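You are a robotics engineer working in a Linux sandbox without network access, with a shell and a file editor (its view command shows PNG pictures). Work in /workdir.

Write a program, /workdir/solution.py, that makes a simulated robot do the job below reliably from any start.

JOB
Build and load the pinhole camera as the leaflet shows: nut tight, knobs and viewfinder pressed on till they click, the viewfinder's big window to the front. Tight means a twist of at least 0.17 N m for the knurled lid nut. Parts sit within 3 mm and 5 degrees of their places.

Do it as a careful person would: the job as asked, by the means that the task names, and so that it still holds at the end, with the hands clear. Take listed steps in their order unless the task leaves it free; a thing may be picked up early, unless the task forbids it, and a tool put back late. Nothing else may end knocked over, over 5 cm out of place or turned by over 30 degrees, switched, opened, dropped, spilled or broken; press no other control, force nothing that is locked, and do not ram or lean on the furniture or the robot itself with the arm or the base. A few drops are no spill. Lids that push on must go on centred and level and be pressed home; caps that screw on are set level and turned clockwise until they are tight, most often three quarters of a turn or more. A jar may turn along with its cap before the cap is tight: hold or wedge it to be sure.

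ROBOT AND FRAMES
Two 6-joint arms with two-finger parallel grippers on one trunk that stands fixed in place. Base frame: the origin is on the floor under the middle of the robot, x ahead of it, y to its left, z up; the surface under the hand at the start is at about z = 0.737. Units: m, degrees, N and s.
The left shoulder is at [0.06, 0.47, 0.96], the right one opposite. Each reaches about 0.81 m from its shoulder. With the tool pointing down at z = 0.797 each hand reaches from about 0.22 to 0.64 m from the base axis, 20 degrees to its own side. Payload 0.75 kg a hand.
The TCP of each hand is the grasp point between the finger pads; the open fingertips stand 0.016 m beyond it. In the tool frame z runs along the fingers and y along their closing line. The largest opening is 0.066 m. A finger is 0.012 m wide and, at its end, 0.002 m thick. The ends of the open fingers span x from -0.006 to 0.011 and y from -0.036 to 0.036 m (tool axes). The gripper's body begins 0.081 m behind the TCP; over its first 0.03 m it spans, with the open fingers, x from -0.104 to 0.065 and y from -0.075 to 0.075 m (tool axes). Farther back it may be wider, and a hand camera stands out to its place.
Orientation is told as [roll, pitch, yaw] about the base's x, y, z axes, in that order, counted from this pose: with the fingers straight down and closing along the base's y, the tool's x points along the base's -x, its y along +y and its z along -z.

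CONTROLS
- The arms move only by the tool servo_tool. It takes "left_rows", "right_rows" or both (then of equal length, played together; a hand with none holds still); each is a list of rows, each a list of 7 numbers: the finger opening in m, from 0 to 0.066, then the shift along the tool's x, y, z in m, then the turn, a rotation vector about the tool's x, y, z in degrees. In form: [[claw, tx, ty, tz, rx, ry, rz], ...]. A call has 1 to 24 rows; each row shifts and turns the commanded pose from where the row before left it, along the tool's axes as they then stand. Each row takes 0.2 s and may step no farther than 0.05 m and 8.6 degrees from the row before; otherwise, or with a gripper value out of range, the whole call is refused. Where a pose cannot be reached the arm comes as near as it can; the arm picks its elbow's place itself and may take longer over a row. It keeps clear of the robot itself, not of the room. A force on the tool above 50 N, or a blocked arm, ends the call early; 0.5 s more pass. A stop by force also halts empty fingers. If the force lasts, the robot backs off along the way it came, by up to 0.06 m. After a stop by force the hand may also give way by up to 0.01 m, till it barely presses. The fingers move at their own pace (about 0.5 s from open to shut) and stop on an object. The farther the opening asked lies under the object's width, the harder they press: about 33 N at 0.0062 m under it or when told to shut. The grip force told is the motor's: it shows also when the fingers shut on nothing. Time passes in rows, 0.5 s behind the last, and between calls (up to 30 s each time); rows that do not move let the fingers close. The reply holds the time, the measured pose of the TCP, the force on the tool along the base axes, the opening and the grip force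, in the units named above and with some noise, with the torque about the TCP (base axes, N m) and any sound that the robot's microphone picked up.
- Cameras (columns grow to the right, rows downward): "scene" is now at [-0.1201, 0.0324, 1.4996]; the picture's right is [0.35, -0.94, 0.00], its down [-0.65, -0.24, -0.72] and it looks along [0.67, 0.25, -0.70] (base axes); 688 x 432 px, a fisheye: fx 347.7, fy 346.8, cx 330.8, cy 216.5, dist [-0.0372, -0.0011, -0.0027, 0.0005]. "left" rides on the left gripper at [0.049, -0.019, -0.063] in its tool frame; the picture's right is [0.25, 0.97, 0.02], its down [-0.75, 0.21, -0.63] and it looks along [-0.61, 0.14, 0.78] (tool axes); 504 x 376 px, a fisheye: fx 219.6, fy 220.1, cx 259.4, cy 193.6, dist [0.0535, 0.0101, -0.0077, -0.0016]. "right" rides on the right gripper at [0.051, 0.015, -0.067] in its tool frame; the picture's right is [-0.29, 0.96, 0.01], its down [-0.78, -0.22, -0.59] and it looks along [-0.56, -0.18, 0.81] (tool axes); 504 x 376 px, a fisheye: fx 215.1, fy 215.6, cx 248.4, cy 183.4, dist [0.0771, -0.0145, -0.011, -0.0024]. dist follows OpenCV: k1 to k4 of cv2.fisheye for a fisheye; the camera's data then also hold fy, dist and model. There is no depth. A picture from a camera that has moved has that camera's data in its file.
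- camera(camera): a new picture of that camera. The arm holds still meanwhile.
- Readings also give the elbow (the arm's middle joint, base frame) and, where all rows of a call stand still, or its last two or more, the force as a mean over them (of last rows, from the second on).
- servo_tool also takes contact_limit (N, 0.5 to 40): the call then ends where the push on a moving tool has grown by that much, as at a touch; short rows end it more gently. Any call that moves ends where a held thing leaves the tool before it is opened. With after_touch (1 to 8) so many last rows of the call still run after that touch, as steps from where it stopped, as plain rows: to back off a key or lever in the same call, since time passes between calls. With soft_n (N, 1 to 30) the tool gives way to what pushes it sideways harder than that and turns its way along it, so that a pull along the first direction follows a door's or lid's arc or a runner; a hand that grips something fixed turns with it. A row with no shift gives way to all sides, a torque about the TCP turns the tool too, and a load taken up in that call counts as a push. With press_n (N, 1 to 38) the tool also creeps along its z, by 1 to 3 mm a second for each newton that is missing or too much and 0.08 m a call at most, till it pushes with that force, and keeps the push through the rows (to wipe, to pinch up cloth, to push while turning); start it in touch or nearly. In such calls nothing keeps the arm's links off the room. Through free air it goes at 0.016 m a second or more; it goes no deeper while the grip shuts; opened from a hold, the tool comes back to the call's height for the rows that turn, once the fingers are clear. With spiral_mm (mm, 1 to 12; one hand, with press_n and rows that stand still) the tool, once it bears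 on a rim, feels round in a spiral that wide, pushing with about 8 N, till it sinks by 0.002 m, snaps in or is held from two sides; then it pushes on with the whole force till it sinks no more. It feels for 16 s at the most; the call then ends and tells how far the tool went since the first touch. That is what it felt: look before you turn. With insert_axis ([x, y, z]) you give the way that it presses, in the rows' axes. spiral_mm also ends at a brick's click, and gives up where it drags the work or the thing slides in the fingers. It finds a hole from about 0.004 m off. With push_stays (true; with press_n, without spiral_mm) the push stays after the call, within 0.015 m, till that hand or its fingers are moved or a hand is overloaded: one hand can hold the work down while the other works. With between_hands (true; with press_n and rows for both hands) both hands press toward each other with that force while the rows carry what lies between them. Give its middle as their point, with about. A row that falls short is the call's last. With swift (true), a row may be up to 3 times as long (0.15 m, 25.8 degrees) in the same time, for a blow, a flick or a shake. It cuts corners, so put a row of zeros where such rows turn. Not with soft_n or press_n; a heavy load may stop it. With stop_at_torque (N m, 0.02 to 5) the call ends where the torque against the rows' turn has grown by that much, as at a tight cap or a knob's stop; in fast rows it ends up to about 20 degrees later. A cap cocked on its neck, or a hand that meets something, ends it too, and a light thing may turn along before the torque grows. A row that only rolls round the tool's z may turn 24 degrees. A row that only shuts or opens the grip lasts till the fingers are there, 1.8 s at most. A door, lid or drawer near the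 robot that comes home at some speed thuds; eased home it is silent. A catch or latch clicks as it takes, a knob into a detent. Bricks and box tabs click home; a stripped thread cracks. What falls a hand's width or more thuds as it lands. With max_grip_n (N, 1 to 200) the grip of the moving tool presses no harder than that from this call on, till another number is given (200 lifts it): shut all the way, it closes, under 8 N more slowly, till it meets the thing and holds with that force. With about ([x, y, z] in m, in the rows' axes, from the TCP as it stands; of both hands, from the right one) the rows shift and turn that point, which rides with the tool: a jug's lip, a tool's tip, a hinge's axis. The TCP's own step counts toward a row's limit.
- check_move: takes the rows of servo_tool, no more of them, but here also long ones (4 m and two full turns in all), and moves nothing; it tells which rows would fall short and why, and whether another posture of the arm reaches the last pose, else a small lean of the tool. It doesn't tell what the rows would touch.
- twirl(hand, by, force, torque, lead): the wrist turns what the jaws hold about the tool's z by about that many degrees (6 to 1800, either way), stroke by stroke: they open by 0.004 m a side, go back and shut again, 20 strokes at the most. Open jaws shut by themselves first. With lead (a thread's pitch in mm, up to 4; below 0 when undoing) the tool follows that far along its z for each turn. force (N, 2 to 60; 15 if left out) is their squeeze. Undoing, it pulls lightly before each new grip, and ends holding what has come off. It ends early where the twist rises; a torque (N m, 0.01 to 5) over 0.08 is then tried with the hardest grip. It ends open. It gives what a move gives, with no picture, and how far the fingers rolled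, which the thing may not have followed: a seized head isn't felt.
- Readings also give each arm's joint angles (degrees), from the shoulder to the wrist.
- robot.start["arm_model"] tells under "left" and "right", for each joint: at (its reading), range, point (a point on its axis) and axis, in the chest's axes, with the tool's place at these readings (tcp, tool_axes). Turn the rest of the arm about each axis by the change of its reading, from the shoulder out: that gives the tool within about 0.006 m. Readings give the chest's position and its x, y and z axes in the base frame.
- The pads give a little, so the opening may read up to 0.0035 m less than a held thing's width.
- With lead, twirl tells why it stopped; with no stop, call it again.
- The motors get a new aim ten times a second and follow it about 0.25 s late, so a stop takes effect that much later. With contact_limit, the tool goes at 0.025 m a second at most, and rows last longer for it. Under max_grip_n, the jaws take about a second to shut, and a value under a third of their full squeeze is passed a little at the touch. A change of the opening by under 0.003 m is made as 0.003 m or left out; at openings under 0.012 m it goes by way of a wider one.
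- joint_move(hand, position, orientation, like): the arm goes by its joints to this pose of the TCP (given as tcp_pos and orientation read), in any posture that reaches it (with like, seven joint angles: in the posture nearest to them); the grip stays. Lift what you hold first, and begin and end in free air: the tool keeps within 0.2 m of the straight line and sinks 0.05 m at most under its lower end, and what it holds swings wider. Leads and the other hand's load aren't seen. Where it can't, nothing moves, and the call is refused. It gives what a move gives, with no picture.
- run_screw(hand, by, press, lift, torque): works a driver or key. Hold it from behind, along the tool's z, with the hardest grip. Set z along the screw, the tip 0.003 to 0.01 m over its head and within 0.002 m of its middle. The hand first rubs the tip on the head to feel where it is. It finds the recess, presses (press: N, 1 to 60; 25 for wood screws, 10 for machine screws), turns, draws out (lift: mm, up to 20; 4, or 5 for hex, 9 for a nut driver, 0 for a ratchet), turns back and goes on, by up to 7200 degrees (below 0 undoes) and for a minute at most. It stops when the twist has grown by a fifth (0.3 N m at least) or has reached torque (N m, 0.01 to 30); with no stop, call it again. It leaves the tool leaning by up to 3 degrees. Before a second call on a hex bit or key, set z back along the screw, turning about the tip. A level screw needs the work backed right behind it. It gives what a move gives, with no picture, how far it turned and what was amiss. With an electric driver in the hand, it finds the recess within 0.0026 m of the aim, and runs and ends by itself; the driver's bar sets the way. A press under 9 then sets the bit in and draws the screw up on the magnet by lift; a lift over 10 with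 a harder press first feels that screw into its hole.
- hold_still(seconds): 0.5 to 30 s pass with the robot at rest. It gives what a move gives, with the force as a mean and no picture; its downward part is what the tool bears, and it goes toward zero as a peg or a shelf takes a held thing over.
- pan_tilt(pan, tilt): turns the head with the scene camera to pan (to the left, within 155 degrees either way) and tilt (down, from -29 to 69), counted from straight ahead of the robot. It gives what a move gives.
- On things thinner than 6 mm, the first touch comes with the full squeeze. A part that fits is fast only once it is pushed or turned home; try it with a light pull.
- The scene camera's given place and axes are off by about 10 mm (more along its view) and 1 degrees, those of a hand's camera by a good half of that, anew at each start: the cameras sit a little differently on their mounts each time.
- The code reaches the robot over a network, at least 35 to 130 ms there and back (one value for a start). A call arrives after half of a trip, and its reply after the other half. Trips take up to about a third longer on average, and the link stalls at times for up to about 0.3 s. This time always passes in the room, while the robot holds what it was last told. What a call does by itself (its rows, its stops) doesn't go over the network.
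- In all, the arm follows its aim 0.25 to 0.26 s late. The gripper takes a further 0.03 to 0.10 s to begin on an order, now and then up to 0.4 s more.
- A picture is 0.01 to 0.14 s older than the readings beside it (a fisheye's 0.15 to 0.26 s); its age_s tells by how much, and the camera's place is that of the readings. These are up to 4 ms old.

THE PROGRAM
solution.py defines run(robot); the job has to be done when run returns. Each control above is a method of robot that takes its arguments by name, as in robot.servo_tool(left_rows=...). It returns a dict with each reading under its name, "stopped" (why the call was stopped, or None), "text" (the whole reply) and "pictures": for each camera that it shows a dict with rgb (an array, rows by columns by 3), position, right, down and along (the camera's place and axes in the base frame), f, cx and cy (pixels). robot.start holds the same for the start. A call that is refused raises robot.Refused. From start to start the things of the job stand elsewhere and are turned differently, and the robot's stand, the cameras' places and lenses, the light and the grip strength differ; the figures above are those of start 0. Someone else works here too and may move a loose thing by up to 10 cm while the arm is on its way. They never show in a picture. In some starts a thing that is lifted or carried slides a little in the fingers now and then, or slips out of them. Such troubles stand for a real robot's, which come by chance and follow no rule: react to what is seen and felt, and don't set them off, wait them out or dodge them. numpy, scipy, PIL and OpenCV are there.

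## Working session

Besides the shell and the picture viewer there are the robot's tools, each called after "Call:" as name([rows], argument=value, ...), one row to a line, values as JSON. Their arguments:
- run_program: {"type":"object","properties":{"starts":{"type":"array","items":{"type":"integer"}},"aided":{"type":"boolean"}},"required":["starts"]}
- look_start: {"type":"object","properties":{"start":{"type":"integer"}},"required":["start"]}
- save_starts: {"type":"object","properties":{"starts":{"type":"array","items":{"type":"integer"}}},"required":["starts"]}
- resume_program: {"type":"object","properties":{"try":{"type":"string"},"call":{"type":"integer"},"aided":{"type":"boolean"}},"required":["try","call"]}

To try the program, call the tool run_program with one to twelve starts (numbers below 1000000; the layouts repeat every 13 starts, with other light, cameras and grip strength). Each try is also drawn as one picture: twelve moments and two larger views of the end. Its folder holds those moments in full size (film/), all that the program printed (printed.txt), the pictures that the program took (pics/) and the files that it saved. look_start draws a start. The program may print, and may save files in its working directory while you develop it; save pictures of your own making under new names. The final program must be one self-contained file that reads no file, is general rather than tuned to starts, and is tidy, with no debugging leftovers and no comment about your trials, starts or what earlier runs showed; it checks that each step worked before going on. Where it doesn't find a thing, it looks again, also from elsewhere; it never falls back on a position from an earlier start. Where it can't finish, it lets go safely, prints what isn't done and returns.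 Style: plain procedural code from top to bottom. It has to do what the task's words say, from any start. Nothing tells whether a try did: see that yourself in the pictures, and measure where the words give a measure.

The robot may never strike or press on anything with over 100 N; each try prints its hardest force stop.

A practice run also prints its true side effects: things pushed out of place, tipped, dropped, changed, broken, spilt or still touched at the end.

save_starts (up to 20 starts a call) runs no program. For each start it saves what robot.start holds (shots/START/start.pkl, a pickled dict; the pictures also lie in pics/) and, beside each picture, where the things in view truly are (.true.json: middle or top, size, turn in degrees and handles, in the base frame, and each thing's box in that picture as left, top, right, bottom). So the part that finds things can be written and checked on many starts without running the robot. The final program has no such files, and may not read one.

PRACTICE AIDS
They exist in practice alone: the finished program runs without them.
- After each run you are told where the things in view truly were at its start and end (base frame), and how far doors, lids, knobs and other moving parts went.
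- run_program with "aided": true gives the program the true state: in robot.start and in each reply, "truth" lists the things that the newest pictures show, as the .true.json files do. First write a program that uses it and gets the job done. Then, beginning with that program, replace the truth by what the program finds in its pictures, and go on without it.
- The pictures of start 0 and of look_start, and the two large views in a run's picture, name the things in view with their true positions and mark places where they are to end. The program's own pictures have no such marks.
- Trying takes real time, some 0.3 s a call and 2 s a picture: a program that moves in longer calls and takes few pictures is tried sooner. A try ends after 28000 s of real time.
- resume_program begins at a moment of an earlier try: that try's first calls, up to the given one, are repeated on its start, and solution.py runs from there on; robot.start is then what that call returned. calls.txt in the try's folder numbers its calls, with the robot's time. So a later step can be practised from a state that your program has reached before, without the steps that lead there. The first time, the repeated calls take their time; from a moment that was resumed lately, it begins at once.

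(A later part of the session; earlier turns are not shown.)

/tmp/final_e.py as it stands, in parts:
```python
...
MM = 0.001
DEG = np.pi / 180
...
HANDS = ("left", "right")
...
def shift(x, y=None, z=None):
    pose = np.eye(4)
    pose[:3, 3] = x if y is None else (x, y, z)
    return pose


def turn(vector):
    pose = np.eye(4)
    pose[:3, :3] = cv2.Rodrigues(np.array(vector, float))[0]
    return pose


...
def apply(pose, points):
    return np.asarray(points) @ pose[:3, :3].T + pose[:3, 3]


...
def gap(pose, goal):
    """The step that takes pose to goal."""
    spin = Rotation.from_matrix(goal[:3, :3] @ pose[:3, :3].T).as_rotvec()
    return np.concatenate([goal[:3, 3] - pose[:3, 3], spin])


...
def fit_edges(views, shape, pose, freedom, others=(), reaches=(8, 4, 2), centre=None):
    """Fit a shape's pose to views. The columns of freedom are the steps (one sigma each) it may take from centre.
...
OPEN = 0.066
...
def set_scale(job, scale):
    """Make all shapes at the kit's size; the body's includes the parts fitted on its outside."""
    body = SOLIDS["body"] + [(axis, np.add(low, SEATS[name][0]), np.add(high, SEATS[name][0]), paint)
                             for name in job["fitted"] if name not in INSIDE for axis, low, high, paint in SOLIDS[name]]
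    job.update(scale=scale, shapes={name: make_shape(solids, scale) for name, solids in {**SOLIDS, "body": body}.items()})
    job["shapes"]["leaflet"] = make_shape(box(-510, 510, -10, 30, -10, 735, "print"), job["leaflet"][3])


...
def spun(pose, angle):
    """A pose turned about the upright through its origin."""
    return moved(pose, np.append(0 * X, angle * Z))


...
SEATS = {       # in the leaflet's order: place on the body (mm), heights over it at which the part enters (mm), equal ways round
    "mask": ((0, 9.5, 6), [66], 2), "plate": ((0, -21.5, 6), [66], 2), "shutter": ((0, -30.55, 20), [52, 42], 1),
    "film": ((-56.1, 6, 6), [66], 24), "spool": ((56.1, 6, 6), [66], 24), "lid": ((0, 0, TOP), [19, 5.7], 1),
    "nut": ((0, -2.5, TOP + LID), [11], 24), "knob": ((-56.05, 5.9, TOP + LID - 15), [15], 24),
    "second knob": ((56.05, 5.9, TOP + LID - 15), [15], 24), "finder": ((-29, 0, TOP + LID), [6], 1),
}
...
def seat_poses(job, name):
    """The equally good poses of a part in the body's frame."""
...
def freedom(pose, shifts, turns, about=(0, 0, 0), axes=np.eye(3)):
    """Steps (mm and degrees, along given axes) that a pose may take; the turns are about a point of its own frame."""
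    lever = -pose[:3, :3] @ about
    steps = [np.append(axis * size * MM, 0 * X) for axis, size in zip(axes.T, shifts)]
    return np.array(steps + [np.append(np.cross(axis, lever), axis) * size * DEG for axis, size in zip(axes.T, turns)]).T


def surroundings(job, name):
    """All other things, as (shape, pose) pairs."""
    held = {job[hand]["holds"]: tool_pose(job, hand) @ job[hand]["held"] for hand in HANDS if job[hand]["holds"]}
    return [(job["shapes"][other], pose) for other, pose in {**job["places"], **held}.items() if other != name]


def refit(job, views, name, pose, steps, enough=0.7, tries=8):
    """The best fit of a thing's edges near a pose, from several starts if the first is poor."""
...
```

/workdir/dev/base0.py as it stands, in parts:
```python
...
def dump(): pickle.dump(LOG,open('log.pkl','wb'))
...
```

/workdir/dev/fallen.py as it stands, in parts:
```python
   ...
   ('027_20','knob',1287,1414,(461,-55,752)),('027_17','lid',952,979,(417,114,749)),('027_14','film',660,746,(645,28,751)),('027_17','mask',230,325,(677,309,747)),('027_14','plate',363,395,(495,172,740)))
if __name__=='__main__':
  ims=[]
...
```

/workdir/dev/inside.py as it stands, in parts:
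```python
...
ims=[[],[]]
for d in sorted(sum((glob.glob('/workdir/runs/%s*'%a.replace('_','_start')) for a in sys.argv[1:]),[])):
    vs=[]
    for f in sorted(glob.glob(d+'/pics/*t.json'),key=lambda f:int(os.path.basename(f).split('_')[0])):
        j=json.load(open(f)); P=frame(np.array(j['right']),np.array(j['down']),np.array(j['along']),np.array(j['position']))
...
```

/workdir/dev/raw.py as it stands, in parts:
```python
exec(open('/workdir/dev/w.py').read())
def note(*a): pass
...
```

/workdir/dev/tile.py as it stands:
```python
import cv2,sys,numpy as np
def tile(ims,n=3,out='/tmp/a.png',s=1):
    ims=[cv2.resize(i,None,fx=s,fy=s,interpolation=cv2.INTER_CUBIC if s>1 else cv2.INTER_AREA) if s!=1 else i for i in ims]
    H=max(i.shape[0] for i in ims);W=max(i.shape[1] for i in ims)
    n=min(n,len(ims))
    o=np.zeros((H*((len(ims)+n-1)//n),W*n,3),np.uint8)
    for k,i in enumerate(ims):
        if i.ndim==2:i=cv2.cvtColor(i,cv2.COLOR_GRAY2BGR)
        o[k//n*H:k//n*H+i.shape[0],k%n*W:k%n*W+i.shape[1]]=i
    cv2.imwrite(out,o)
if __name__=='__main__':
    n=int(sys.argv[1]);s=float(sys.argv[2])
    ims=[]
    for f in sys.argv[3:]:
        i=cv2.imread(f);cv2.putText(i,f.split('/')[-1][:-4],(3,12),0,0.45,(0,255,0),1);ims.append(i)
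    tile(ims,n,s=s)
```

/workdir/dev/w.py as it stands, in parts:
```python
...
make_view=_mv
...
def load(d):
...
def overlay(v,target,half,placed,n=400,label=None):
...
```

```bash
cd /workdir && cat dev/w.py; cat runs/058_start149/pics/1080_left.json; ls runs/058_start149; nproc; sed -n 175,357p src/i_handle.py
```

```text
import sys,glob,pickle,time,json,os;sys.path.insert(0,'/workdir/dev')
for f in sorted(glob.glob('/workdir/src/*.py')): exec(compile(open(f).read(),f,'exec'))
_mv=make_view
exec(open('/workdir/dev/harness.py').read())
make_view=_mv
def note(*a): print(' '.join(('%.3g' % x if isinstance(x, float) else str(x)) for x in a))
from tile import tile
_s=open('/workdir/dev/v.py').read()
exec(_s[_s.index('def draw'):_s.index('def tpose')]+_s[_s.index('def refine'):]);F6=np.diag([.02]*3+[.1]*3)
def load(d):
    if not os.path.isdir(d): d=sorted(glob.glob('/workdir/runs/'+d.replace('_','_start')))[-1]
    D=pickle.load(open(d+'/dev.pkl','rb'));D['dir']=d
    for c in('left','right','scene'):
        fs=sorted(glob.glob(d+'/pics/*_%s.png'%c),key=lambda f:int(os.path.basename(f).split('_')[0]))
        js=[json.load(open(f[:-3]+'json')) if os.path.exists(f[:-3]+'json') else None for f in fs];k=0
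        for r in D['views']:
            if r['camera']==c:
                m=[i for i,j in enumerate(js) if j and all(j.get(x)==(list(r['picture'][x]) if x!='age_s' else r['picture'].get(x)) for x in('position','along','age_s'))]
                r['file']=fs[m[-1]] if m else fs[min(k+(r['n']>0),len(fs)-1)];k+=r['n']>0
    return D
def jobat(D,rec,final=False):
    job=copy.deepcopy(rec['job'])
    if final:
        last=D['views'][-1]['job']
        for h in HANDS:
            for k in('offsets','mount','fingers_seen'):job[h][k]=last[h][k]
        for k in('table','scale'):job[k]=last[k]
    job.setdefault('leaflet',(.8,0,0,.42));job.setdefault('dice',np.random.default_rng(0));job.setdefault('fitted',[]);job['sounds']='';job.setdefault('last_seen',{});job.setdefault('either_way',set())
    set_scale(job,job['scale']);return job
def getview(D,rec,final=False):
    if isinstance(rec,int): rec=[r for r in D['views'] if r['n']>=rec][0]
    job=jobat(D,rec,final)
    rgb=np.ascontiguousarray(cv2.imread(rec['file'])[...,::-1])
    v=make_view(job,rec['camera'],{**rec['picture'],'rgb':rgb});v.update(n=rec['n'],tag=rec['tag'],truth=rec['truth'])
    return job,v
def pic(v,gam=.6,label=None,flip=True):
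    im=(255*(v['rgb'][...,::-1]/255.)**gam).astype(np.uint8)
    if flip and v['camera']!='scene':im=im[::-1,::-1]
    im=im.copy();cv2.putText(im,label or '%s %s'%(v['n'],v['tag']),(3,14),0,.5,(0,255,0),1);return im
def virt(v,target,half,n=300,gam=.6,label=None,asp=1):
    p=v['pose'][:3,3];a=unit(np.array(target)-p);r=unit(np.cross(a,Z));d=np.cross(a,r)
    u,w=np.meshgrid(np.linspace(-half,half,n),np.linspace(-half*asp,half*asp,int(n*asp)))
    uv=project(v,np.array(target)+u[...,None]*r+w[...,None]*d).astype(np.float32)
    im=cv2.remap(np.ascontiguousarray(v['image'][...,::-1]),uv[...,0],uv[...,1],cv2.INTER_CUBIC)
    im=(255*np.clip(im*.85,0,1)**gam).astype(np.uint8)
    if label:cv2.putText(im,label,(3,14),0,.45,(0,120,0),1)
    return im
if os.path.exists('/tmp/a.png'):os.remove('/tmp/a.png')
RUNS=['012_1']+['013_%d'%k for k in(0,2,3,4,5,6,7,8,9,10,11,12)];RUNS[0],RUNS[1]=RUNS[1],RUNS[0]
def truthat(D,n,name):
    best=None
    for k,_,_,r in D['calls']:
        for t in r.get('truth') or []:
            if NAMES.get(t['name'])==name and (best is None or abs(k-n)<best[0]):best=(abs(k-n),t)
def offset(D):
    job=jobat(D,D['views'][-1]);return apply(job['places']['body'],np.array([0,-4,45.5])*MM*job['scale'])-D['truth']['body']['centre']
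def stateat(D,n):
    job=jobat(D,[v for v in D['views'] if v['n']<=n][-1])
    r=[c for c in D['calls'] if c[0]<=n and 'left_joint angles' in c[3]][-1][3]; take_reading(job,r); return job
def series(D,name,a,b):
    job=jobat(D,D['views'][-1]);last=None
    for k,_,_,r in D['calls']:
        ts={NAMES.get(t['name']):t for t in r.get('truth') or []}
        if a<=k<=b and name.replace('second ','') in ts and 'body' in ts:
            DEV['truth']=ts;DEV['last_truth']=r['truth'];s=rel_truth(job,name)[9:]
            if s!=last:print(k,s,end='; ')
            last=s
    print()
def sight_views(D,n):
    recs=[r for r in D['views'] if r['n']<=n][-3:]
    job=jobat(D,recs[-1]);hand=[h for h in HANDS if job[h]['holds']][0]
    recs=[r for r in recs if np.abs(r['job'][hand]['q']-job[hand]['q']).max()<.15*DEG and r['n']>n-14]
    return job,hand,[getview(D,r)[1] for r in recs]
def overlay(v,target,half,placed,n=400,label=None):
    im=virt(v,target,half,n,label=label)
    p=v['pose'][:3,3];a=unit(np.array(target)-p);r=unit(np.cross(a,Z));d=np.cross(a,r)
    for (shape,pose,others),col in zip(placed,((0,255,0),(0,0,255),(255,0,0))):
        for w in apply(pose,outline(v,shape,pose,others)[0]):
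            w=p+(w-p)*((target-p)@a)/((w-p)@a)-target
            cv2.circle(im,(int((w@r/half+1)*n/2),int((w@d/half+1)*n/2)),1,col,-1)
    return im
{"position": [0.298, 0.0656, 0.9513], "right": [0.9256, 0.3782, -0.0092], "down": [0.2716, -0.6472, 0.7123], "along": [0.2635, -0.6619, -0.7018], "f": 201.4, "cx": 253.2, "cy": 189.9, "fy": 202.0, "dist": [0.0834, 0.0135, -0.0024, -0.0017], "model": "fisheye", "age_s": 0.207}calls.txt
film
film.png
pics
printed.txt
solution.py
2
    if not views or not is_still_there(job, views, name):
        forget(job, name)
        return False
    pose = levelled(job["places"][name], plan["pinch"]) if plan["by_touch"] else job["places"][name]
    goal = shift(tips_too_low(job, pose @ plan["pose"], plan["opening"]) * Z) @ pose @ plan["pose"]
    set_claw(job, hand, plan["opening"])
    if come_down(job, hand, goal) and (not plan["by_touch"] or sink(job, hand, 8 * MM)) and close_on(job, hand, name, plan, pose):
        lift_off(job, hand, name, pose)
        if not (holder and still_holds(job, hand) and holder_came_along(job, hand, holder)):
            return still_holds(job, hand)
        glide(job, hand, goal, 0.004, free=False)
        job[hand]["holds"], job["places"][name] = None, pose
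    set_claw(job, hand, plan["opening"])
    rise(job, hand, 0.03)
    set_claw(job, hand, OPEN)
    return False


def let_go(job, hand, height=0.035):
    """Open the fingers a little, higher up if something is in their way, then lift the hand clear and open it wide."""
    arm = job[hand]
    for tries_left in (2, 1, 0):
        set_claw(job, hand, release_opening(arm["held_width"]))
        if arm["width"] > arm["grip_width"] + 3 * MM or not tries_left:
            break
        set_claw(job, hand, 0)
        sink(job, hand, -4 * MM)
    arm["holds"] = None
    rise(job, hand, height)
    set_claw(job, hand, OPEN)


def set_down(job, hand, pose):
    """Stand the held thing on the table at a pose."""
    arm = job[hand]
    name, goal = arm["holds"], pose @ inv(arm["held"])
    above = angles_for(job, hand, shift(0.012 * Z) @ goal, 5 * DEG)
    if not travel(job, hand, above) or not still_holds(job, hand):
        return False
    settle(job, hand, shift(0.008 * Z) @ goal, PAD, 2 * MM, 0, 2 * MM, 3)
    glide(job, hand, shift(-3 * MM * Z) @ goal, 0.003, free=False)
    job["places"][name] = shift(gap(goal, tool_pose(job, hand))[:3] * (1, 1, 0)) @ pose
    let_go(job, hand)
    return True


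def free_spots(job, hand, name, pose, grasp, wanted):
    """Places on the table, nearest to a wanted one first, where a hand can stand a part that now rests at a pose."""
    upright = shift(*-pose[:2, 3], job["table"] - part_skin(job, name, pose)[:, 2].min()) @ pose
    opening = release_opening(grasp["width"])
    room = min(0.008, hand_room(job, hand, pose @ grasp["pose"], opening, name) - 2 * MM)
    points = np.mgrid[0.27:0.62:0.03, -0.5:0.51:0.03].reshape(2, -1).T
    for x, y in points[np.argsort(np.linalg.norm(points - wanted, axis=1))]:
        spots = [shift(x, y, 0) @ turn(Z * yaw * DEG) @ upright for yaw in range(0, 360, 30)]
        costs = [posture_cost(job, hand, spot @ grasp["pose"], 0.03) for spot in spots]
        for cost, spot in sorted(zip(costs, spots), key=lambda option: option[0])[:3]:
            skin = part_skin(job, name, spot)
            if cost < np.inf and skin[:, 0].min() > 0.26 and not crowded(job, name, spot, 0.035) and not at_work_spot(job, skin):
                if hand_room(job, hand, spot @ grasp["pose"], opening, name) > room:
                    yield spot


def crowded(job, name, pose, room=0.015):
    """Whether a thing at a pose would lie too near, or on top of, another."""
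    others = np.array([other[:3, 3] + 5 * MM * Z for key, other in job["places"].items() if key != name])
    return min(clearance(job, part_skin(job, name, pose), (name,)), distance_to(job["shapes"][name], pose, others).min()) < room


def at_work_spot(job, points):
    """Whether points lie where the body is worked on."""
    return bool(np.all(np.abs(apply(inv(job["work_spot"]), points[:, :3])[:, :2]) < (0.115, 0.06), 1).any())


def put_aside(job, hand, toward):
    """Stand the held thing on a free place toward one arm, on the face it was resting on. Gives whether that worked."""
    arm = job[hand]
    spots = free_spots(job, hand, arm["holds"], arm["taken_from"], grasp_of(job, hand), (0.38, -0.2 * SIDE[toward]))
    return any(still_holds(job, hand) and set_down(job, hand, spot) for _, spot in zip(range(5), spots))


def free_hand(job, hand):
    """Empty a hand: put aside what it holds, or open it if that has slipped out."""
    if job[hand]["holds"] and not put_aside(job, hand, hand) and not still_holds(job, hand):
        note("LOST", job[hand]["holds"])
        print(f"The {hand} hand has lost the {job[hand]['holds']}.")
        job["last_seen"][job[hand]["holds"]], job[hand]["holds"] = tool_pose(job, hand)[:3, 3], None
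        rise(job, hand, 0.02)
        set_claw(job, hand, OPEN)


def lay_down(job, hand):
    """As a last resort, lower what a hand holds straight down till it rests on something, and let it go."""
    if job[hand]["holds"]:
        for _ in range(40):
            if not glide(job, hand, shift(-0.012 * Z) @ tool_pose(job, hand), 0.004):
                break
        relax(job, hand)
        let_go(job, hand)


def move_part(job, name, plan, toward):
    """Pick a part up and stand it within easy reach of one arm, off the work spot. Gives whether that worked."""
    note("move", name, plan["hand"], float(plan["cost"]), lean_of(job["places"][name] @ plan["pose"]) / DEG, toward)
    return pick(job, name, plan) and put_aside(job, plan["hand"], toward)


def rakings(job, name):
    """Ways to draw a part toward an arm, with the shut fingers on it if it is flat, else behind it: hand, tool pose and stroke.

    A flat part that lies too near the robot is drawn outward or aside instead. The body is drawn by its nearer end, which turns it."""
    pose = job["places"][name]
    skin, end = part_skin(job, name, pose), np.copysign(0.055, -pose[0, 0]) * X * (name == "body")
    middle, top = apply(pose, job["shapes"][name]["middle"] + end), np.percentile(skin[:, 2], 75)
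    flat, room = np.ptp(skin[:, 2]) < 0.016, min(4 * MM, clearance(job, skin, (name,)) - MM)
    outward = [turn(Z * angle * DEG)[:3, 0] for angle in (0, 45, -45, np.copysign(85, middle[1])) if flat and middle[0] < 0.3]
    for lean, side in sorted(np.mgrid[0:53:7.5, -90:91:30].reshape(2, -1).T, key=length):
        for hand, spin in [(hand, spin) for hand in nearest_first(middle) if not job[hand]["holds"] for spin in (0, 180, 90, -90)]:
            bearing = heading(middle - SHOULDER[hand]) + side * DEG
            away = turn(Z * bearing)[:3, 0]
            over = shift(*middle[:2], top + (6 if flat else -8) * MM) @ tool_axes(bearing, lean * DEG, spin * DEG) @ shift(-PAD)
            tools = (shift(behind * away) @ over for behind in np.arange(0, 0.08, 0.005))
            tool = next((tool for tool in tools if hand_room(job, hand, tool, 0, None) > 2 * MM), None)
            for way in () if tool is None else outward or [-away]:
                if (outward or middle[0] + 0.09 * way[0] > 0.3) and all(
                        posture_cost(job, hand, step @ tool, 0.04) < np.inf and hand_room(job, hand, step @ tool, 0, name) > MM
                        and clearance(job, carried(step, skin), (name,)) > room for step in map(shift, np.outer(range(4), 0.03 * way))):
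                    yield hand, tool, 0.09 * way - 0.014 * flat * Z


def rake(job, name):
    """Draw a part that no hand can pinch some way along the table. Gives whether one reached it."""
    for _, (hand, tool, stroke) in zip(range(3), rakings(job, name)):
        note("rake", name, hand, lean_of(tool) / DEG, stroke / MM)
        if make_way(job, hand) and travel(job, hand, angles_for(job, hand, shift(0.04 * Z) @ tool)):
            set_claw(job, hand, 0)
            if come_down(job, hand, tool) and sink(job, hand, MM - stroke[2]):
                glide(job, hand, shift(stroke) @ tool, 0.005, free=False, start=shift(stroke[2] * Z) @ tool)
            rise(job, hand, 0.04)
            set_claw(job, hand, OPEN)
            return True
    return False


def carrying_cost(job, hand, grasp, goal, bend):
    """How awkward it is to take the body to a goal in some grasp; inf if the elbow would be bent by less than about an angle."""
    start, end = (angles_for(job, hand, pose @ grasp["pose"]) for pose in (job["places"]["body"], goal))
    strong = end is not None and min(start[2], end[2] + 6 * DEG) > bend
    return posture_cost(job, hand, goal @ grasp["pose"], 0.03) if strong else np.inf


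def drag_body(job, hand):
    """Slide the held body by a free way to where its arm is strong enough, or as near to that as can be, and lift it there."""
    tool = tool_pose(job, hand)
    body, inward = tool @ job[hand]["held"], (SHOULDER[hand] - tool[:3, 3]) * (1, 1, 0)
    room, steps = min(0.012, clearance(job, arm_skin(job, hand, job[hand]["q"])) - MM), [0 * X]
    for side in range(-75, 76, 15):
        for step in np.arange(0.02, 0.25, 0.02)[:, None] * apply(turn(Z * side * DEG), unit(inward)):
            q = angles_for(job, hand, shift(step) @ tool)
            if q is None or crowded(job, "body", shift(step) @ body, room) or clearance(job, arm_skin(job, hand, q)) < room:
                break
            steps.append(step)
    best = min(steps, key=lambda step: max(length(inward - step), STRONG_REACH) + 0.2 * length(step))
    note("  drag", best / MM, length(inward))
    glide(job, hand, shift(best + 0.01 * Z) @ tool, 0.008, start=shift(0.01 * Z) @ tool)
    rise(job, hand, 0.012 + (tool - tool_pose(job, hand))[2, 3], 0.004)


def move_body(job, goals):
    """Stand the body at the first of some poses that a hand can take it to. Gives whether there is such a pose.

    A stretched arm is weak, so it is the last choice."""
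    for bend, goal in [(bend * DEG, goal) for bend in (58, 50, 0) for goal in goals]:
        plan = plan_grasp(job, "body", lambda hand, grasp: carrying_cost(job, hand, grasp, goal, bend))
        if plan:
            note("move to", goal[:2, 3] / MM, heading(goal[:, 0]) / DEG, bend / DEG, (plan["hand"], round(float(plan["cost"]), 2), round(lean_of(job["places"]["body"] @ plan["pose"]) / DEG)))
            hand = plan["hand"]
            if pick(job, "body", plan):
                drag_body(job, hand)
                update_held(job, [snap(job, hand)], hand)
                if set_down(job, hand, goal) and not update_place(job, [snap(job, hand)], "body", 8):
                    forget(job, "body")
            return True
    return False
```

```bash
cd /workdir && cat src/h_grasp.py; sed -n 95,246p src/d_arm.py
```

```text
# ---------------------------------------------------------------- choosing how to hold a part

PAD = np.array([3, 0, 15.4]) * MM                # the middle of the fingertips, in tool axes
ALL_ROUND = [(np.cos(a), np.sin(a), 0) for a in np.arange(0, 180, 15) * DEG]
GRIPS = {       # pinched point (mm), closing lines, width (mm), how far the tips reach past it (mm; below 0: by touch), drawback
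    "body": [((0, -2.5, 80), ALL_ROUND, 6, 6, 0), ((0, -2.5, 85), ALL_ROUND, 6, 6, 1)] + [((x, 0, 64), [Y], 56, 6, 1.5) for x in (-32, 32)],
    "film": [((0, 0, 59), ALL_ROUND, 25, 6, 0), ((0, 0, 25), ALL_ROUND, 23.5, 6, 1)],
    "spool": [((0, 0, 61), ALL_ROUND, 25, 6, 0), ((0, 0, 25), ALL_ROUND, 13, 6, 1)],
    "mask": [((x, 0, 61), [Y], 3, 4.5, 0.03 * abs(x)) for x in (-28, -14, 0, 14, 28)] + [((0, 0, z), [Z], 3.5, -2, 3.8) for z in (1.75, 62.25)]
    + [grip for x in (-31.7, 31.7) for grip in (((x, 0, 25), [Y], 3, 4.5, 2), ((x, 0, 25), [X], 6.6, -2, 3))],
    "plate": [((0, 0, 59), [Y], 1.6, 6, 0), ((0, 0, 25), [X], 30, -2.5, 3)] + [((x, 0, 25), [Y], 1.6, 5, 2) for x in (-10, 10)],
    "shutter": [((0, 0, 63), [Y], 4, 4.5, 0), ((0, 0, 62), [X], 26, 5, 0.5), ((0, 0, 32), [X], 26, -1, 2)]
    + [(point, [Y], 4, 4.5, 2) for point in ((-8, 0, 28), (8, 0, 28), (0, 0, 5))],
    "lid": [((x, 0, 5), [Y], 56, 3, 0.01 * abs(x)) for x in (-60, -28, 28, 60)] + [((-29, 0, 11.5), ALL_ROUND, 6.6, 2, 2)]
    + [((0, y, 4), [Z], 8, 5, 2) for y in (-20, 20)],
    "nut": [((0, 0, 6), ALL_ROUND, 22, 3, 0), ((0, 0, 5.5), [Z], 11, 1, 2)],
    "knob": [((0, 0, 23), ALL_ROUND, 22, 4, 0), ((0, 0, 7), ALL_ROUND, 6.4, 4, 0.2)],
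    "finder": [((0, 0, 13), [X], 18, 5, 0), ((0, 0, 13), [Y], 26, 5, 0.1), ((0, 0, 10.5), [Z], 21, 3, 1), ((0, 0, 4), [X], 18, 1, 2)],
}
GRIPS["second knob"] = GRIPS["knob"]
SEATS = {       # in the leaflet's order: place on the body (mm), heights over it at which the part enters (mm), equal ways round
    "mask": ((0, 9.5, 6), [66], 2), "plate": ((0, -21.5, 6), [66], 2), "shutter": ((0, -30.55, 20), [52, 42], 1),
    "film": ((-56.1, 6, 6), [66], 24), "spool": ((56.1, 6, 6), [66], 24), "lid": ((0, 0, TOP), [19, 5.7], 1),
    "nut": ((0, -2.5, TOP + LID), [11], 24), "knob": ((-56.05, 5.9, TOP + LID - 15), [15], 24),
    "second knob": ((56.05, 5.9, TOP + LID - 15), [15], 24), "finder": ((-29, 0, TOP + LID), [6], 1),
}
INSIDE = ("mask", "plate", "film", "spool")
DROPPED_IN = (*INSIDE, "shutter")               # these slide the last of their way by their own weight
PRESSED_ON = ("knob", "second knob", "finder")
MOST_LEAN = 52 * DEG


def lean_of(pose):
    return angle_between(pose[:3, 2], -Z)


def all_grasps(job, name):
    """Every way to pinch a part: the tool's pose in the part's frame, the width pinched, and a drawback."""
    grasps = []
    for point, closings, width, past, drawback in GRIPS[name]:
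        for closing in np.vstack([closings, np.negative(closings)]):
            first = Y if abs(closing[2]) > 0.5 else -Z
            start = frame(np.cross(closing, first), closing, first, np.array(point) * job["scale"] * MM)
            for askew in (0,) if len(closings) > 1 or past < 0 and width > 10 else (0, -5, 5, -10, 10):
                for angle in np.arange(0, 360, 7.5):
                    pose = start @ turn(Y * angle * DEG) @ turn(X * askew * DEG)
                    pose = pose @ shift(past * MM * Z - PAD + 6 * MM * pose[2, 0] * X * (name == "lid"))   # flat: use the lower corner
                    grasps.append({"pose": pose, "pinch": start[:3, 3], "closing": closing, "width": width * job["scale"] * MM,
                                   "drawback": drawback + 0.12 * abs(askew), "by_touch": past < 0})
    return grasps


def posture_cost(job, hand, pose, rise, slack=0.0):
    """How awkward it is for an arm to work at a pose and up to a height over it (inf if it cannot)."""
    cost = 0.0
    for height in (0, rise):
        q = angles_for(job, hand, shift(height * Z) @ pose, slack)
        if q is None:
            return np.inf
        to_limit = np.minimum(q - LOWEST, HIGHEST - q) / (np.array([10, 10, 20, 30, 25, 20]) * DEG)
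        cost = max(cost, 0.6 * np.clip(1 - to_limit, 0, 2).max() + 0.15 * abs(q[3]) + 0.03 * abs(q[5]))
    return cost


def hand_room(job, hand, pose, width, name):
    """The room that a hand at a pose leaves to all but one part; the wider parts of the hand count with a margin."""
    balls = hand_skin(job, hand, width)
    balls[:, 3] += np.clip(0.08 * (PAD[2] - balls[:, 2]), 0, 5 * MM)
    balls = carried(pose, balls)
    return min(clearance(job, balls, (name,)), room_clearance(job, balls[balls[:, 3] > 2 * MM]))


def crowding_cost(room):
    return np.inf if room < 0 else max(0.0, 1 - room / (5 * MM))


def fits_round(job, hand, name, grasp):
    balls = carried(grasp["pose"], hand_skin(job, hand, grasp["width"] + 3 * MM))
    return (distance_to(job["shapes"][name], np.eye(4), balls[:, :3]) - balls[:, 3]).min() > -2.5 * MM


def pick_options(job, hand, name, pose):
    """The grasps with which a hand can reach a part at a pose, with their costs."""
    options = []
    for grasp in all_grasps(job, name):
        tool = pose @ grasp["pose"]
        if lean_of(tool) < MOST_LEAN:
            options.append((grasp["drawback"] + 1.5 * lean_of(tool) + posture_cost(job, hand, tool, 0.03), grasp))
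    return [option for option in options if option[0] < np.inf]


def tips_too_low(job, tool, opening):
    """By how much the fingertips of a tool at a pose would reach into the table."""
    tips = FINGER_TIP + Y * opening / 2
    return max(0.0, job["table"] + MM - apply(tool, np.vstack([tips, tips * (1, -1, 1)]))[:, 2].min())


def pick_opening(job, hand, name, pose, grasp):
    """The opening with which to come down on a part, and the cost of the crowding there."""
    tool, most = pose @ grasp["pose"], (4 if name in REELS else 3) * MM
    openings = [(extra, min(OPEN, grasp["width"] + spare * MM)) for extra, spare in ((0, 22), (0.15, 14), (0.5, 8))]
    openings = [(extra + 200 * lift, width) for extra, width in openings for lift in [tips_too_low(job, tool, width)] if lift < most]
    if not openings or not fits_round(job, hand, name, grasp):
        return np.inf, OPEN
    eased = np.clip(job["forgotten"].count(name) - 1, 0, 3) * MM          # a part that keeps eluding the hands gets a smaller margin
    cost, width = min((extra + crowding_cost(hand_room(job, hand, tool, width, name) + eased), width) for extra, width in openings)
    if name == "body" and pose[2, 2] < 0.9:             # the fingers have to pass its rim on their way down
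        balls = carried(shift(0.02 * Z) @ tool, hand_skin(job, hand, width))
        cost += min(3, 3 * crowding_cost((distance_to(job["shapes"][name], pose, balls[:, :3]) - balls[:, 3]).min()))
    return cost, width


def seat_poses(job, name):
    """The equally good poses of a part in the body's frame."""
    place, _, ways = SEATS[name]
    poses = [shift(np.array(place) * job["scale"] * MM) @ turn(Z * 2 * np.pi * k / ways) for k in range(ways)]
    if name == "nut":
        poses += [pose @ shift(2 * job["shapes"][name]["middle"]) @ turn(X * np.pi) for pose in poses]
    return poses


def best_seating(job, hand, name, grasp, slack=0.0):
    """The cheapest way to bring a part so held to its seat: cost, seat pose in the body's frame, height of release.

    slack (an angle) eases the limits, for a grip that came out a little different from its plan."""
    rise = SEATS[name][1][0] * job["scale"] * MM + 0.012
    options = []
    for seat in seat_poses(job, name):
        tool = job["places"]["body"] @ seat @ grasp["pose"]
        if lean_of(tool) < (20 * DEG if name in ("nut", *PRESSED_ON) else MOST_LEAN) + slack:
            options.append((lean_of(tool) + posture_cost(job, hand, tool, rise, slack), seat, tool))
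    best = (np.inf, None, 0.0)
    for cost, seat, tool in sorted(options, key=lambda option: option[0]):
        for drop in np.array((0, 3, 6, 9, 12, 15, 18, 22, 27, 33) if name in DROPPED_IN else (0, 2)) * MM:
            lowest = shift((drop - 3 * MM * (name in REELS)) * Z) @ tool
            if cost + 25 * drop < best[0] and hand_room(job, hand, lowest, release_opening(grasp["width"]), name) > MM - 0.015 * slack:
                best = (cost + 25 * drop, seat, drop)
    return best


def release_opening(width):
    return max(width + 7 * MM, 0.0125) if width < OPEN - 11 * MM else OPEN


def seating_cost(job, hand, name, grasp):
    return best_seating(job, hand, name, grasp)[0] if grasp["drawback"] < 2 else np.inf


def plan_grasp(job, name, then=lambda hand, grasp: 0.0):
    """The best empty hand, grasp and opening for picking a part up, or None. then(hand, grasp) is the cost of what is to follow."""
    least, plan, pose = np.inf, None, job["places"][name]
    options = [(cost, hand, grasp) for hand in HANDS if not job[hand]["holds"] for cost, grasp in pick_options(job, hand, name, pose)]
    for cost, hand, grasp in sorted(options, key=lambda option: option[0]):
        if cost > least - 0.1:
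            break
        crowding, opening = pick_opening(job, hand, name, pose, grasp)
        cost += crowding + (then(hand, grasp) if cost + crowding < least else 0)
        if cost < least:
            least, plan = cost, {**grasp, "hand": hand, "opening": opening, "cost": cost}
    return plan


def grasp_of(job, hand):
    return {"pose": inv(job[hand]["held"]), "width": job[hand]["held_width"]}
def load_share(hand, q):
    """Sag and friction of the shoulder grow with the arm's reach."""
    share = np.ones(6)
    share[1] = length(apply(arm_pose(hand, q), -0.13 * Z)[:2] - SHOULDER[hand][:2]) / 0.5
    return share


def find_aim(job, hand):
    """After the robot has set its own aim, work out from the motor torques where that lies."""
    arm = job[hand]
    take_reading(job, job["robot"].servo_tool(**{hand + "_rows": [[arm["claw"], 0, 0, 0, 0, 0, 0]] * 5}))
    lead = -SAG * load_share(hand, arm["q"])
    lead[1:3] -= (arm["torques"][1:3] - IDLE_TORQUES[1:]) / STIFFNESS[1:3]
    arm.update(lead=-SAG, aim_q=arm["q"] + lead, aim=arm_pose(hand, arm["q"] + lead))


def strained(job, hand):
    """Whether an arm's motors work against more than their friction and their load."""
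    arm = job[hand]
    most = np.array([2.5, 5.8, 4.3]) * np.maximum(load_share(hand, arm["q"])[:3], 1) + np.array([0, 2.5, 1.5]) * (arm["holds"] == "body")
    return bool(np.any(np.abs(arm["torques"][:3] - IDLE_TORQUES) > most))


def send(job, hand, aims, pace=0.04, **options):
    """Lead the arm's aim through joint angles. Gives False if the call was cut short."""
    arm = job[hand]
    steps = []
    aim, last = arm["aim"], arm["aim_q"]
    for goal in aims:
        pieces = [arm_pose(hand, q) for q in np.linspace(last, goal, 7 + int(np.abs(goal - last).max() / (3 * DEG)))]
        speed = (len(pieces) - 1) * np.abs([gap(a, b) for a, b in zip(pieces, pieces[1:])])
        count = max(np.linalg.norm(speed[:, :3], axis=1).max() / pace, np.linalg.norm(speed[:, 3:], axis=1).max() / min(8 * DEG, 8 * pace))
        for q in np.linspace(last, goal, int(count) + 2)[1:]:
            row = gap(np.eye(4), inv(aim) @ arm_pose(hand, q)) * (count > 0)
            row = np.concatenate([row[:3].round(4), (row[3:] / DEG).round(2)])
            aim = aim @ shift(row[:3]) @ turn(row[3:] * DEG)
            steps.append(([float(arm["claw"]), *row.tolist()], aim, q))
        last = goal
    for first in range(0, len(steps), 24):
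        chunk = steps[first:first + 24]
        reply = take_reading(job, job["robot"].servo_tool(**{hand + "_rows": [s[0] for s in chunk]}, **options))
        _, arm["aim"], arm["aim_q"] = chunk[-1]
        if reply["stopped"] or "out of reach" in reply["text"]:
            find_aim(job, hand)
            return False
    return True


def learn_leads(job, hand, before, goal, way):
    """Learn the joints' sag and friction and where their aims lie: by their misses if driven freely one way, else by their torques."""
    arm, share = job[hand], load_share(hand, goal)
    most = 0.8 * DEG + 0.15 * np.abs(goal - before)[:3].max()
    stuck = way * (arm["q"] - before) < 0.02 * DEG
    miss = (np.clip((goal - arm["q"]) / share, -most, most) + stuck * way * 0.02 * DEG) * (way != 0)
    turned_round = (way != arm["way"]) & (np.abs(goal - before) > 0.6 * DEG)
    widening = np.clip(arm["play"] + 0.15 * miss * way * turned_round, 0.6 * PLAY, 1.5 * PLAY) - arm["play"]
    felt = (arm["aim_q"] - arm["q"] + np.append(arm["torques"][:3] - IDLE_TORQUES, 0 * X) / STIFFNESS) / share
    by_torque = (way == 0) & (SAG > 0) & (arm["holds"] != "body")
    lead = arm["lead"] + np.where(SAG > 0, 0.6, 0.8) * miss - widening * way + 0.3 * by_torque * (felt - arm["lead"])
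    arm.update(play=arm["play"] + widening, lead=np.clip(lead, -1.3 * SAG - 0.3 * DEG, -0.7 * SAG + 0.3 * DEG))
    if np.any(lead != arm["lead"]):
        arm["aim_q"] = arm["aim_q"] - (lead - arm["lead"]) * share
        arm["aim"] = arm_pose(hand, arm["aim_q"])


def drive(job, hand, path, pace=0.04, joints=np.ones(6, bool), free=True):
    """Take some joints through a path, leading their aims by sag and friction; the others keep their aims.

    Gives False if the move was cut short or, where it was to end in free air, ends against something."""
    arm = job[hand]
    before = last = arm["q"]
    aims, way = [], arm["way"] * ~joints
    for q in path:
        moving = joints & (np.abs(q - last) > 0.03 * DEG)
        way, last = np.where(moving, np.sign(q - last), way), np.where(moving, q, last)
        lead = (arm["lead"] + way * arm["play"]) * load_share(hand, q)
        if len(path) > 1 and not aims:
            aims.append(np.where(joints, before + lead, arm["aim_q"]))
        aims.append(np.where(joints, q + lead, arm["aim_q"]))
    went = send(job, hand, aims + [aims[-1]] * 3, pace) and not (free and strained(job, hand))
    if went:
        learn_leads(job, hand, before, last, way * joints * free)
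    note("  STRAINED", hand, arm["torques"][:3]) if not went else None
    arm["way"] = way
    return went


def pause(job, hand, rows=1):
    return send(job, hand, [job[hand]["aim_q"]] * rows)


def relax(job, hand):
    """Let an arm rest where it is, pushing no way."""
    return drive(job, hand, [job[hand]["q"]], 0.01, free=False)


def set_claw(job, hand, opening, **options):
    job[hand]["claw"] = float(np.clip(opening, 0, OPEN))
    return send(job, hand, [job[hand]["aim_q"]] * 2, **options)


def glide(job, hand, goal, pace=0.02, free=True, start=None):
    """Move the tool along a straight line, from where it is unless another start is given."""
    start = tool_pose(job, hand) if start is None else start
    step = gap(start, goal)
    count = int(max(length(step[:3]) / 0.02, length(step[3:]) / (7 * DEG))) + 2
    path = [angles_for(job, hand, moved(start, step * k / count), 5 * DEG) for k in range(1, count + 1)]
    path = [q for q in path if q is not None]
    return bool(path) and drive(job, hand, path, pace, free=free)


def landing(job, hand, goal, point):
    """For a point of the tool: its height over its goal, its miss if the shoulder alone lowered it, and its motion per joint."""
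    miss = gap(tool_pose(job, hand) @ shift(point), goal @ shift(point))
    slopes = arm_jacobian(hand, job[hand]["q"] + job[hand]["offsets"], point)
    return -miss[2], miss - slopes[:, 1] * miss[2] / slopes[2, 1], slopes


def wrist_step(slopes, miss):
    """The step of the wrist's joints and the shoulder that makes up a miss in place and heading."""
    step = np.zeros(6)
    step[[1, 3, 4, 5]] = np.linalg.lstsq(slopes[np.ix_([0, 1, 2, 5], [1, 3, 4, 5])], miss[[0, 1, 2, 5]], rcond=0.01)[0]
    return step


def settle(job, hand, goal, point, within, over=0.0, leeway=1.5 * MM, tries=10):
    """Nudge the joints, last those of the wrist alone, till a point of the tool hangs at a height over where goal has it.

    The joints move in jerks, so the later tries make do with less."""
    for attempt, ease in enumerate(np.maximum(np.linspace(0.5, 2, tries + 1), 1)):
        height, miss, slopes = landing(job, hand, goal, point)
        step = wrist_step(slopes, miss)
        askew = length((miss - slopes @ step)[3:]) > 0.7 * DEG + 8 * within
        level = abs(height - over) < min(ease * leeway, leeway + MM) and (over == 0 or job[hand]["way"][1] > 0)
        lift = over - height if over == 0 else over + 1.5 * leeway - height if height < over - 0.5 * leeway else min(over - height, -MM)
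        if length(miss[:2]) < ease * within and abs(miss[5]) < 0.1 * DEG + 10 * ease * within and level and not askew:
            return True
        if askew:
            step = np.linalg.solve(slopes.T @ slopes + 1e-6 * np.eye(6), slopes.T @ miss)
        step[1] = (step[1] + lift / slopes[2, 1]) * (askew or not level)
        least = np.append(np.array([0.6 * MM] * 3 + [0.5 * within] * 2) / np.linalg.norm(slopes[:3, :5], axis=0), 0.2 * DEG)
        step = step * min(0.85, 4 * DEG / (np.abs(step).max() + 1e-9)) * (np.abs(step) > least)
        if attempt == tries or not drive(job, hand, [job[hand]["q"] + step], joints=step != 0):
            break
    return False


def sink(job, hand, depth):
    """Lower the tool with the shoulder alone. Where something stops it, it bears on that with half a newton per mm left."""
    arm = job[hand]
    step = np.eye(6)[1] * -depth / arm_jacobian(hand, arm["q"] + arm["offsets"])[2, 1]
    return drive(job, hand, [arm["q"] + step], 0.004, step != 0, False)
```

```bash
cd /workdir && cat > /tmp/fs.py <<'EOF'
exec(open('/workdir/dev/w.py').read())
import multiprocessing as mp
cv2.setNumThreads(1)
def note(*a): pass
def mkjob(fitted):
    job={"table":.74,"leaflet":(.8,0,0,.42),"places":{},"fitted":fitted,"dice":np.random.default_rng(0)}
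    for h in HANDS: job[h]={"fingers_seen":False,"holds":None,"q":np.zeros(6),"width":OPEN}
    set_scale(job,1.0); return job
def one(f):
    j=json.load(open(f)); cam=f.split('_')[-1][:-5]
    job=mkjob(list(SEATS)[:-1])
    v=make_view(job,cam,{**j,'rgb':np.ascontiguousarray(cv2.imread(f[:-4]+'png')[...,::-1])})
    f0=os.path.dirname(f)+'/000_%s.'%cam
    dark=cv2.GaussianBlur(v['image'],(0,0),1.5); dark=(dark.max(2)<.55)&(np.abs(dark[...,0]-dark[...,2])<.05)
    dark=ndimage.binary_opening(dark,iterations=2); lab,n=ndimage.label(dark)
    big=np.isin(lab,[k for k in range(1,n+1) if (lab==k).sum()>6000])
    v['free']=v['free']*~ndimage.binary_dilation(big,iterations=3)
    v['free']=v['free'].astype(np.float32)
    P=shift(.326,.004,.74)@turn(Z*-76*DEG)
    st=freedom(P,(10,10,12),(3,3,6),.08*Z)
    r=refit(job,[v],'body',P,st,.62,60)
    r=refit(job,[v],'body',r['pose'],st*.3,.9,3)
    return f,v,r['pose'],r['share']
if __name__=='__main__':
    fs=[]
    for run in sys.argv[1:]:
        for d in sorted(glob.glob('/workdir/runs/%s*'%run.replace('_','_start'))):
            a=sorted(glob.glob(d+'/pics/*t.json'),key=lambda f:int(os.path.basename(f).split('_')[0]))
            fs+=[a[-1]]+[a[-2]]*(a[-2].split('_')[-1]==a[-1].split('_')[-1])
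    with mp.Pool(2) as p: out=p.map(one,fs)
    pickle.dump(out,open('/tmp/fs_%s.pkl'%sys.argv[1],'wb'))
    for f,v,P,s in out: print(f[14:],round(s,2))
EOF
export OMP_NUM_THREADS=1 OPENBLAS_NUM_THREADS=1; time python3 /tmp/fs.py 058 056
```

```text
058_start139/pics/1021_left.json 0.78
058_start140/pics/1169_left.json 0.82
058_start141/pics/1107_left.json 0.78
058_start142/pics/1138_left.json 0.46
058_start142/pics/1125_left.json 0.37
058_start144/pics/1031_left.json 0.86
058_start145/pics/1107_left.json 0.84
058_start146/pics/1248_left.json 0.83
058_start147/pics/1244_left.json 0.79
058_start148/pics/1100_left.json 0.77
058_start149/pics/1080_left.json 0.84
058_start149/pics/1065_left.json 0.82
056_start132/pics/1093_left.json 0.81
056_start133/pics/1083_left.json 0.84
056_start134/pics/1207_left.json 0.72
056_start135/pics/1251_left.json 0.8
056_start136/pics/2197_left.json 0.4
056_start137/pics/1456_left.json 0.68
056_start138/pics/1074_left.json 0.89
056_start143/pics/1238_left.json 0.79
real	0m12.369s
user	0m21.554s
sys	0m0.285s
```

```bash
cd /workdir && export OMP_NUM_THREADS=1 OPENBLAS_NUM_THREADS=1; python3 /tmp/fs.py 036 039 049 050 | awk '{printf "%s:%s ",substr($1,10,3),$2}'; cat > /tmp/fy.py <<'EOF'
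exec(open('/tmp/fs.py').read().split("if __name__")[0])
data=pickle.load(open('/tmp/fs_058.pkl','rb'))+pickle.load(open('/tmp/fs_036.pkl','rb'))
ims=[]
for f,v,P,s in data:
    if s<.55: continue
    job=mkjob(list(SEATS)[:-1]); job['places']['body']=P
    seat=P@seat_poses(job,'finder')[0]
    fits=[]
    for yaw in range(-48,49,6):
        st=spun(seat,yaw*DEG)
        r=fit_edges([v],job['shapes']['finder'],st,freedom(st,(.6,.6,.8),(.7,.7,5)),surroundings(job,'finder'),(4,3,2))
        fits.append((r['share'],gap(seat,r['pose'])[5]/DEG,r['count'],r['pose']))
    b=max(fits,key=lambda x:x[0]); o=max([x for x in fits if abs(x[1]-b[1])>3],key=lambda x:x[0])
    print(f[23:26],f.split('/')[-1][:4],'share %.2f yaw %5.1f n %d | other %.2f %5.1f'%(*b[:3],*o[:2]),(gap(seat,b[3])[:3]/MM).round(1))
    ims.append(overlay(v,apply(seat,.012*Z),.028,[(job['shapes']['finder'],b[3],surroundings(job,'finder'))],170,f[23:26]+' %.1f'%b[1]))
tile(ims,8)
EOF
echo; python3 /tmp/fy.py
```

```text
100:0.83 101:0.41 102:0.74 102:0.7 103:0.38 104:0.81 105:0.85 106:0.74 107:0.81 108:0.78 109:0.82 110:0.68 110:0.0 111:0.31 112:0.77 113:0.82 114:0.78 115:0.74 116:0.36 117:0.37 118:0.79 119:0.34 120:0.86 121:0.78 122:0.8 122:0.79 123:0.77 124:0.68 124:0.66 125:0.84 126:0.87 127:0.81 128:0.82 129:0.68 130:0.69 130:0.0 131:0.82 
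139 1021 share 0.86 yaw   0.0 n 194 | other 0.50  24.0 [ 0.  -0.6 -0.4]
140 1169 share 0.84 yaw   1.4 n 178 | other 0.42  32.8 [ 0.  -0.7 -2.9]
141 1107 share 0.74 yaw   2.4 n 225 | other 0.47 -12.8 [-0.4 -0.5 -0.7]
144 1031 share 0.84 yaw  -0.6 n 190 | other 0.46  18.7 [ 0.5 -0.5 -2.1]
145 1107 share 0.84 yaw   2.9 n 129 | other 0.63  -4.8 [ 0.9 -1.9 -2.7]
146 1248 share 0.89 yaw  -0.6 n 180 | other 0.64   3.2 [-0.2 -0.4 -1.7]
147 1244 share 0.68 yaw  -4.6 n 141 | other 0.62   1.7 [-0.5  0.2 -1.5]
148 1100 share 0.89 yaw   0.7 n 186 | other 0.64  -4.3 [ 0.2 -1.1 -0.5]
149 1080 share 0.86 yaw -11.4 n 178 | other 0.59 -20.5 [-0.3 -0.7 -1.5]
149 1065 share 0.77 yaw -10.3 n 214 | other 0.69  -6.6 [-0.3  0.3  0.5]
132 1093 share 0.86 yaw   0.2 n 193 | other 0.58   6.2 [ 0.1 -0.5 -1.9]
133 1083 share 0.87 yaw   0.6 n 195 | other 0.40  16.6 [-0.2 -0.6 -0. ]
134 1207 share 0.76 yaw   0.0 n 187 | other 0.53  -8.8 [-0.1 -0.6 -0.4]
135 1251 share 0.88 yaw  -0.7 n 183 | other 0.53  -7.2 [ 0.2 -0.6 -0.9]
137 1456 share 0.89 yaw  -0.3 n 150 | other 0.54   3.5 [-0.3  0.2 -0.8]
138 1074 share 0.86 yaw  -1.5 n 129 | other 0.75  -5.2 [ 0.9 -1.2 -6. ]
143 1238 share 0.88 yaw  -0.2 n 195 | other 0.40  29.6 [ 0.  -1.1 -0.7]
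100 1015 share 0.87 yaw  -1.5 n 182 | other 0.58   3.6 [-0.  -0.2 -1.8]
102 1161 share 0.81 yaw   0.3 n 195 | other 0.45  24.4 [-0.3  1.8 -2. ]
102 1145 share 0.76 yaw   0.5 n 261 | other 0.46   5.7 [-0.8  0.6  0.3]
104 1080 share 0.91 yaw   0.5 n 182 | other 0.66  -4.7 [ 0.2 -0.8 -0.8]
105 1006 share 0.65 yaw  -5.9 n 109 | other 0.57   5.9 [-0.6 -0.8 -1.2]
106 1050 share 0.83 yaw   0.0 n 182 | other 0.46 -11.8 [ 0.  -0.4 -2. ]
107 1089 share 0.87 yaw   0.7 n 181 | other 0.60  -5.3 [ 0.1 -0.1 -2.1]
108 1165 share 0.88 yaw   0.1 n 185 | other 0.63  -4.4 [ 0.  -1.  -0.8]
109 1055 share 0.87 yaw  -0.0 n 192 | other 0.41  31.9 [ 0.1 -1.  -1.1]
110 1758 share 0.00 yaw -48.0 n 0 | other 0.00 -42.0 [0. 0. 0.]
112 1132 share 0.80 yaw   0.1 n 138 | other 0.71  -4.5 [ 0.6 -0.2 -2.9]
113 1019 share 0.82 yaw   0.6 n 194 | other 0.69  -3.1 [-0.5 -0.9 -0.9]
114 1094 share 0.73 yaw  -0.7 n 184 | other 0.53  -8.5 [-0.1 -0.5 -2.6]
115 1296 share 0.85 yaw  -1.4 n 228 | other 0.61  -5.8 [-0.6  0.6 -1. ]
118 1002 share 0.72 yaw  -0.5 n 192 | other 0.53  -5.1 [-0.5 -0.4 -1.6]
120 1097 share 0.78 yaw   0.8 n 202 | other 0.62  -5.8 [-0.5 -0.7 -0.6]
121 1170 share 0.86 yaw   1.6 n 194 | other 0.49  22.0 [ 0.2 -0.8 -1.1]
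122 1012 share 0.81 yaw   0.9 n 197 | other 0.48  12.4 [ 0.6 -0.8 -0.9]
122 996_ share 0.78 yaw   3.3 n 231 | other 0.76  -2.3 [-0.1  0.5  2. ]
123 1221 share 0.88 yaw   0.3 n 180 | other 0.46  27.5 [ 0.2 -1.1 -1. ]
124 1133 share 0.79 yaw   0.9 n 155 | other 0.69  -3.0 [ 0.1  0.1 -1.3]
124 1119 share 0.83 yaw   0.9 n 191 | other 0.69  -2.7 [-0.3  0.   0.2]
125 1111 share 0.81 yaw  -2.5 n 126 | other 0.69  -5.9 [ 0.8 -1.  -4.7]
126 1037 share 0.81 yaw   3.5 n 193 | other 0.63  -6.6 [ 0.1 -0.7 -1.2]
127 1079 share 0.81 yaw  -0.6 n 179 | other 0.65  -6.0 [ 0.3 -0.7 -3.6]
128 1170 share 0.84 yaw   0.4 n 180 | other 0.74  -5.1 [ 0.5 -0.4 -2.1]
129 1135 share 0.81 yaw   0.8 n 209 | other 0.56  -2.5 [-0.5 -0.2  0.8]
130 1614 share 0.00 yaw -48.0 n 0 | other 0.00 -42.0 [0. 0. 0.]
131 1056 share 0.74 yaw  -0.2 n 194 | other 0.65  -5.8 [-0.1 -0.4  0.2]
```

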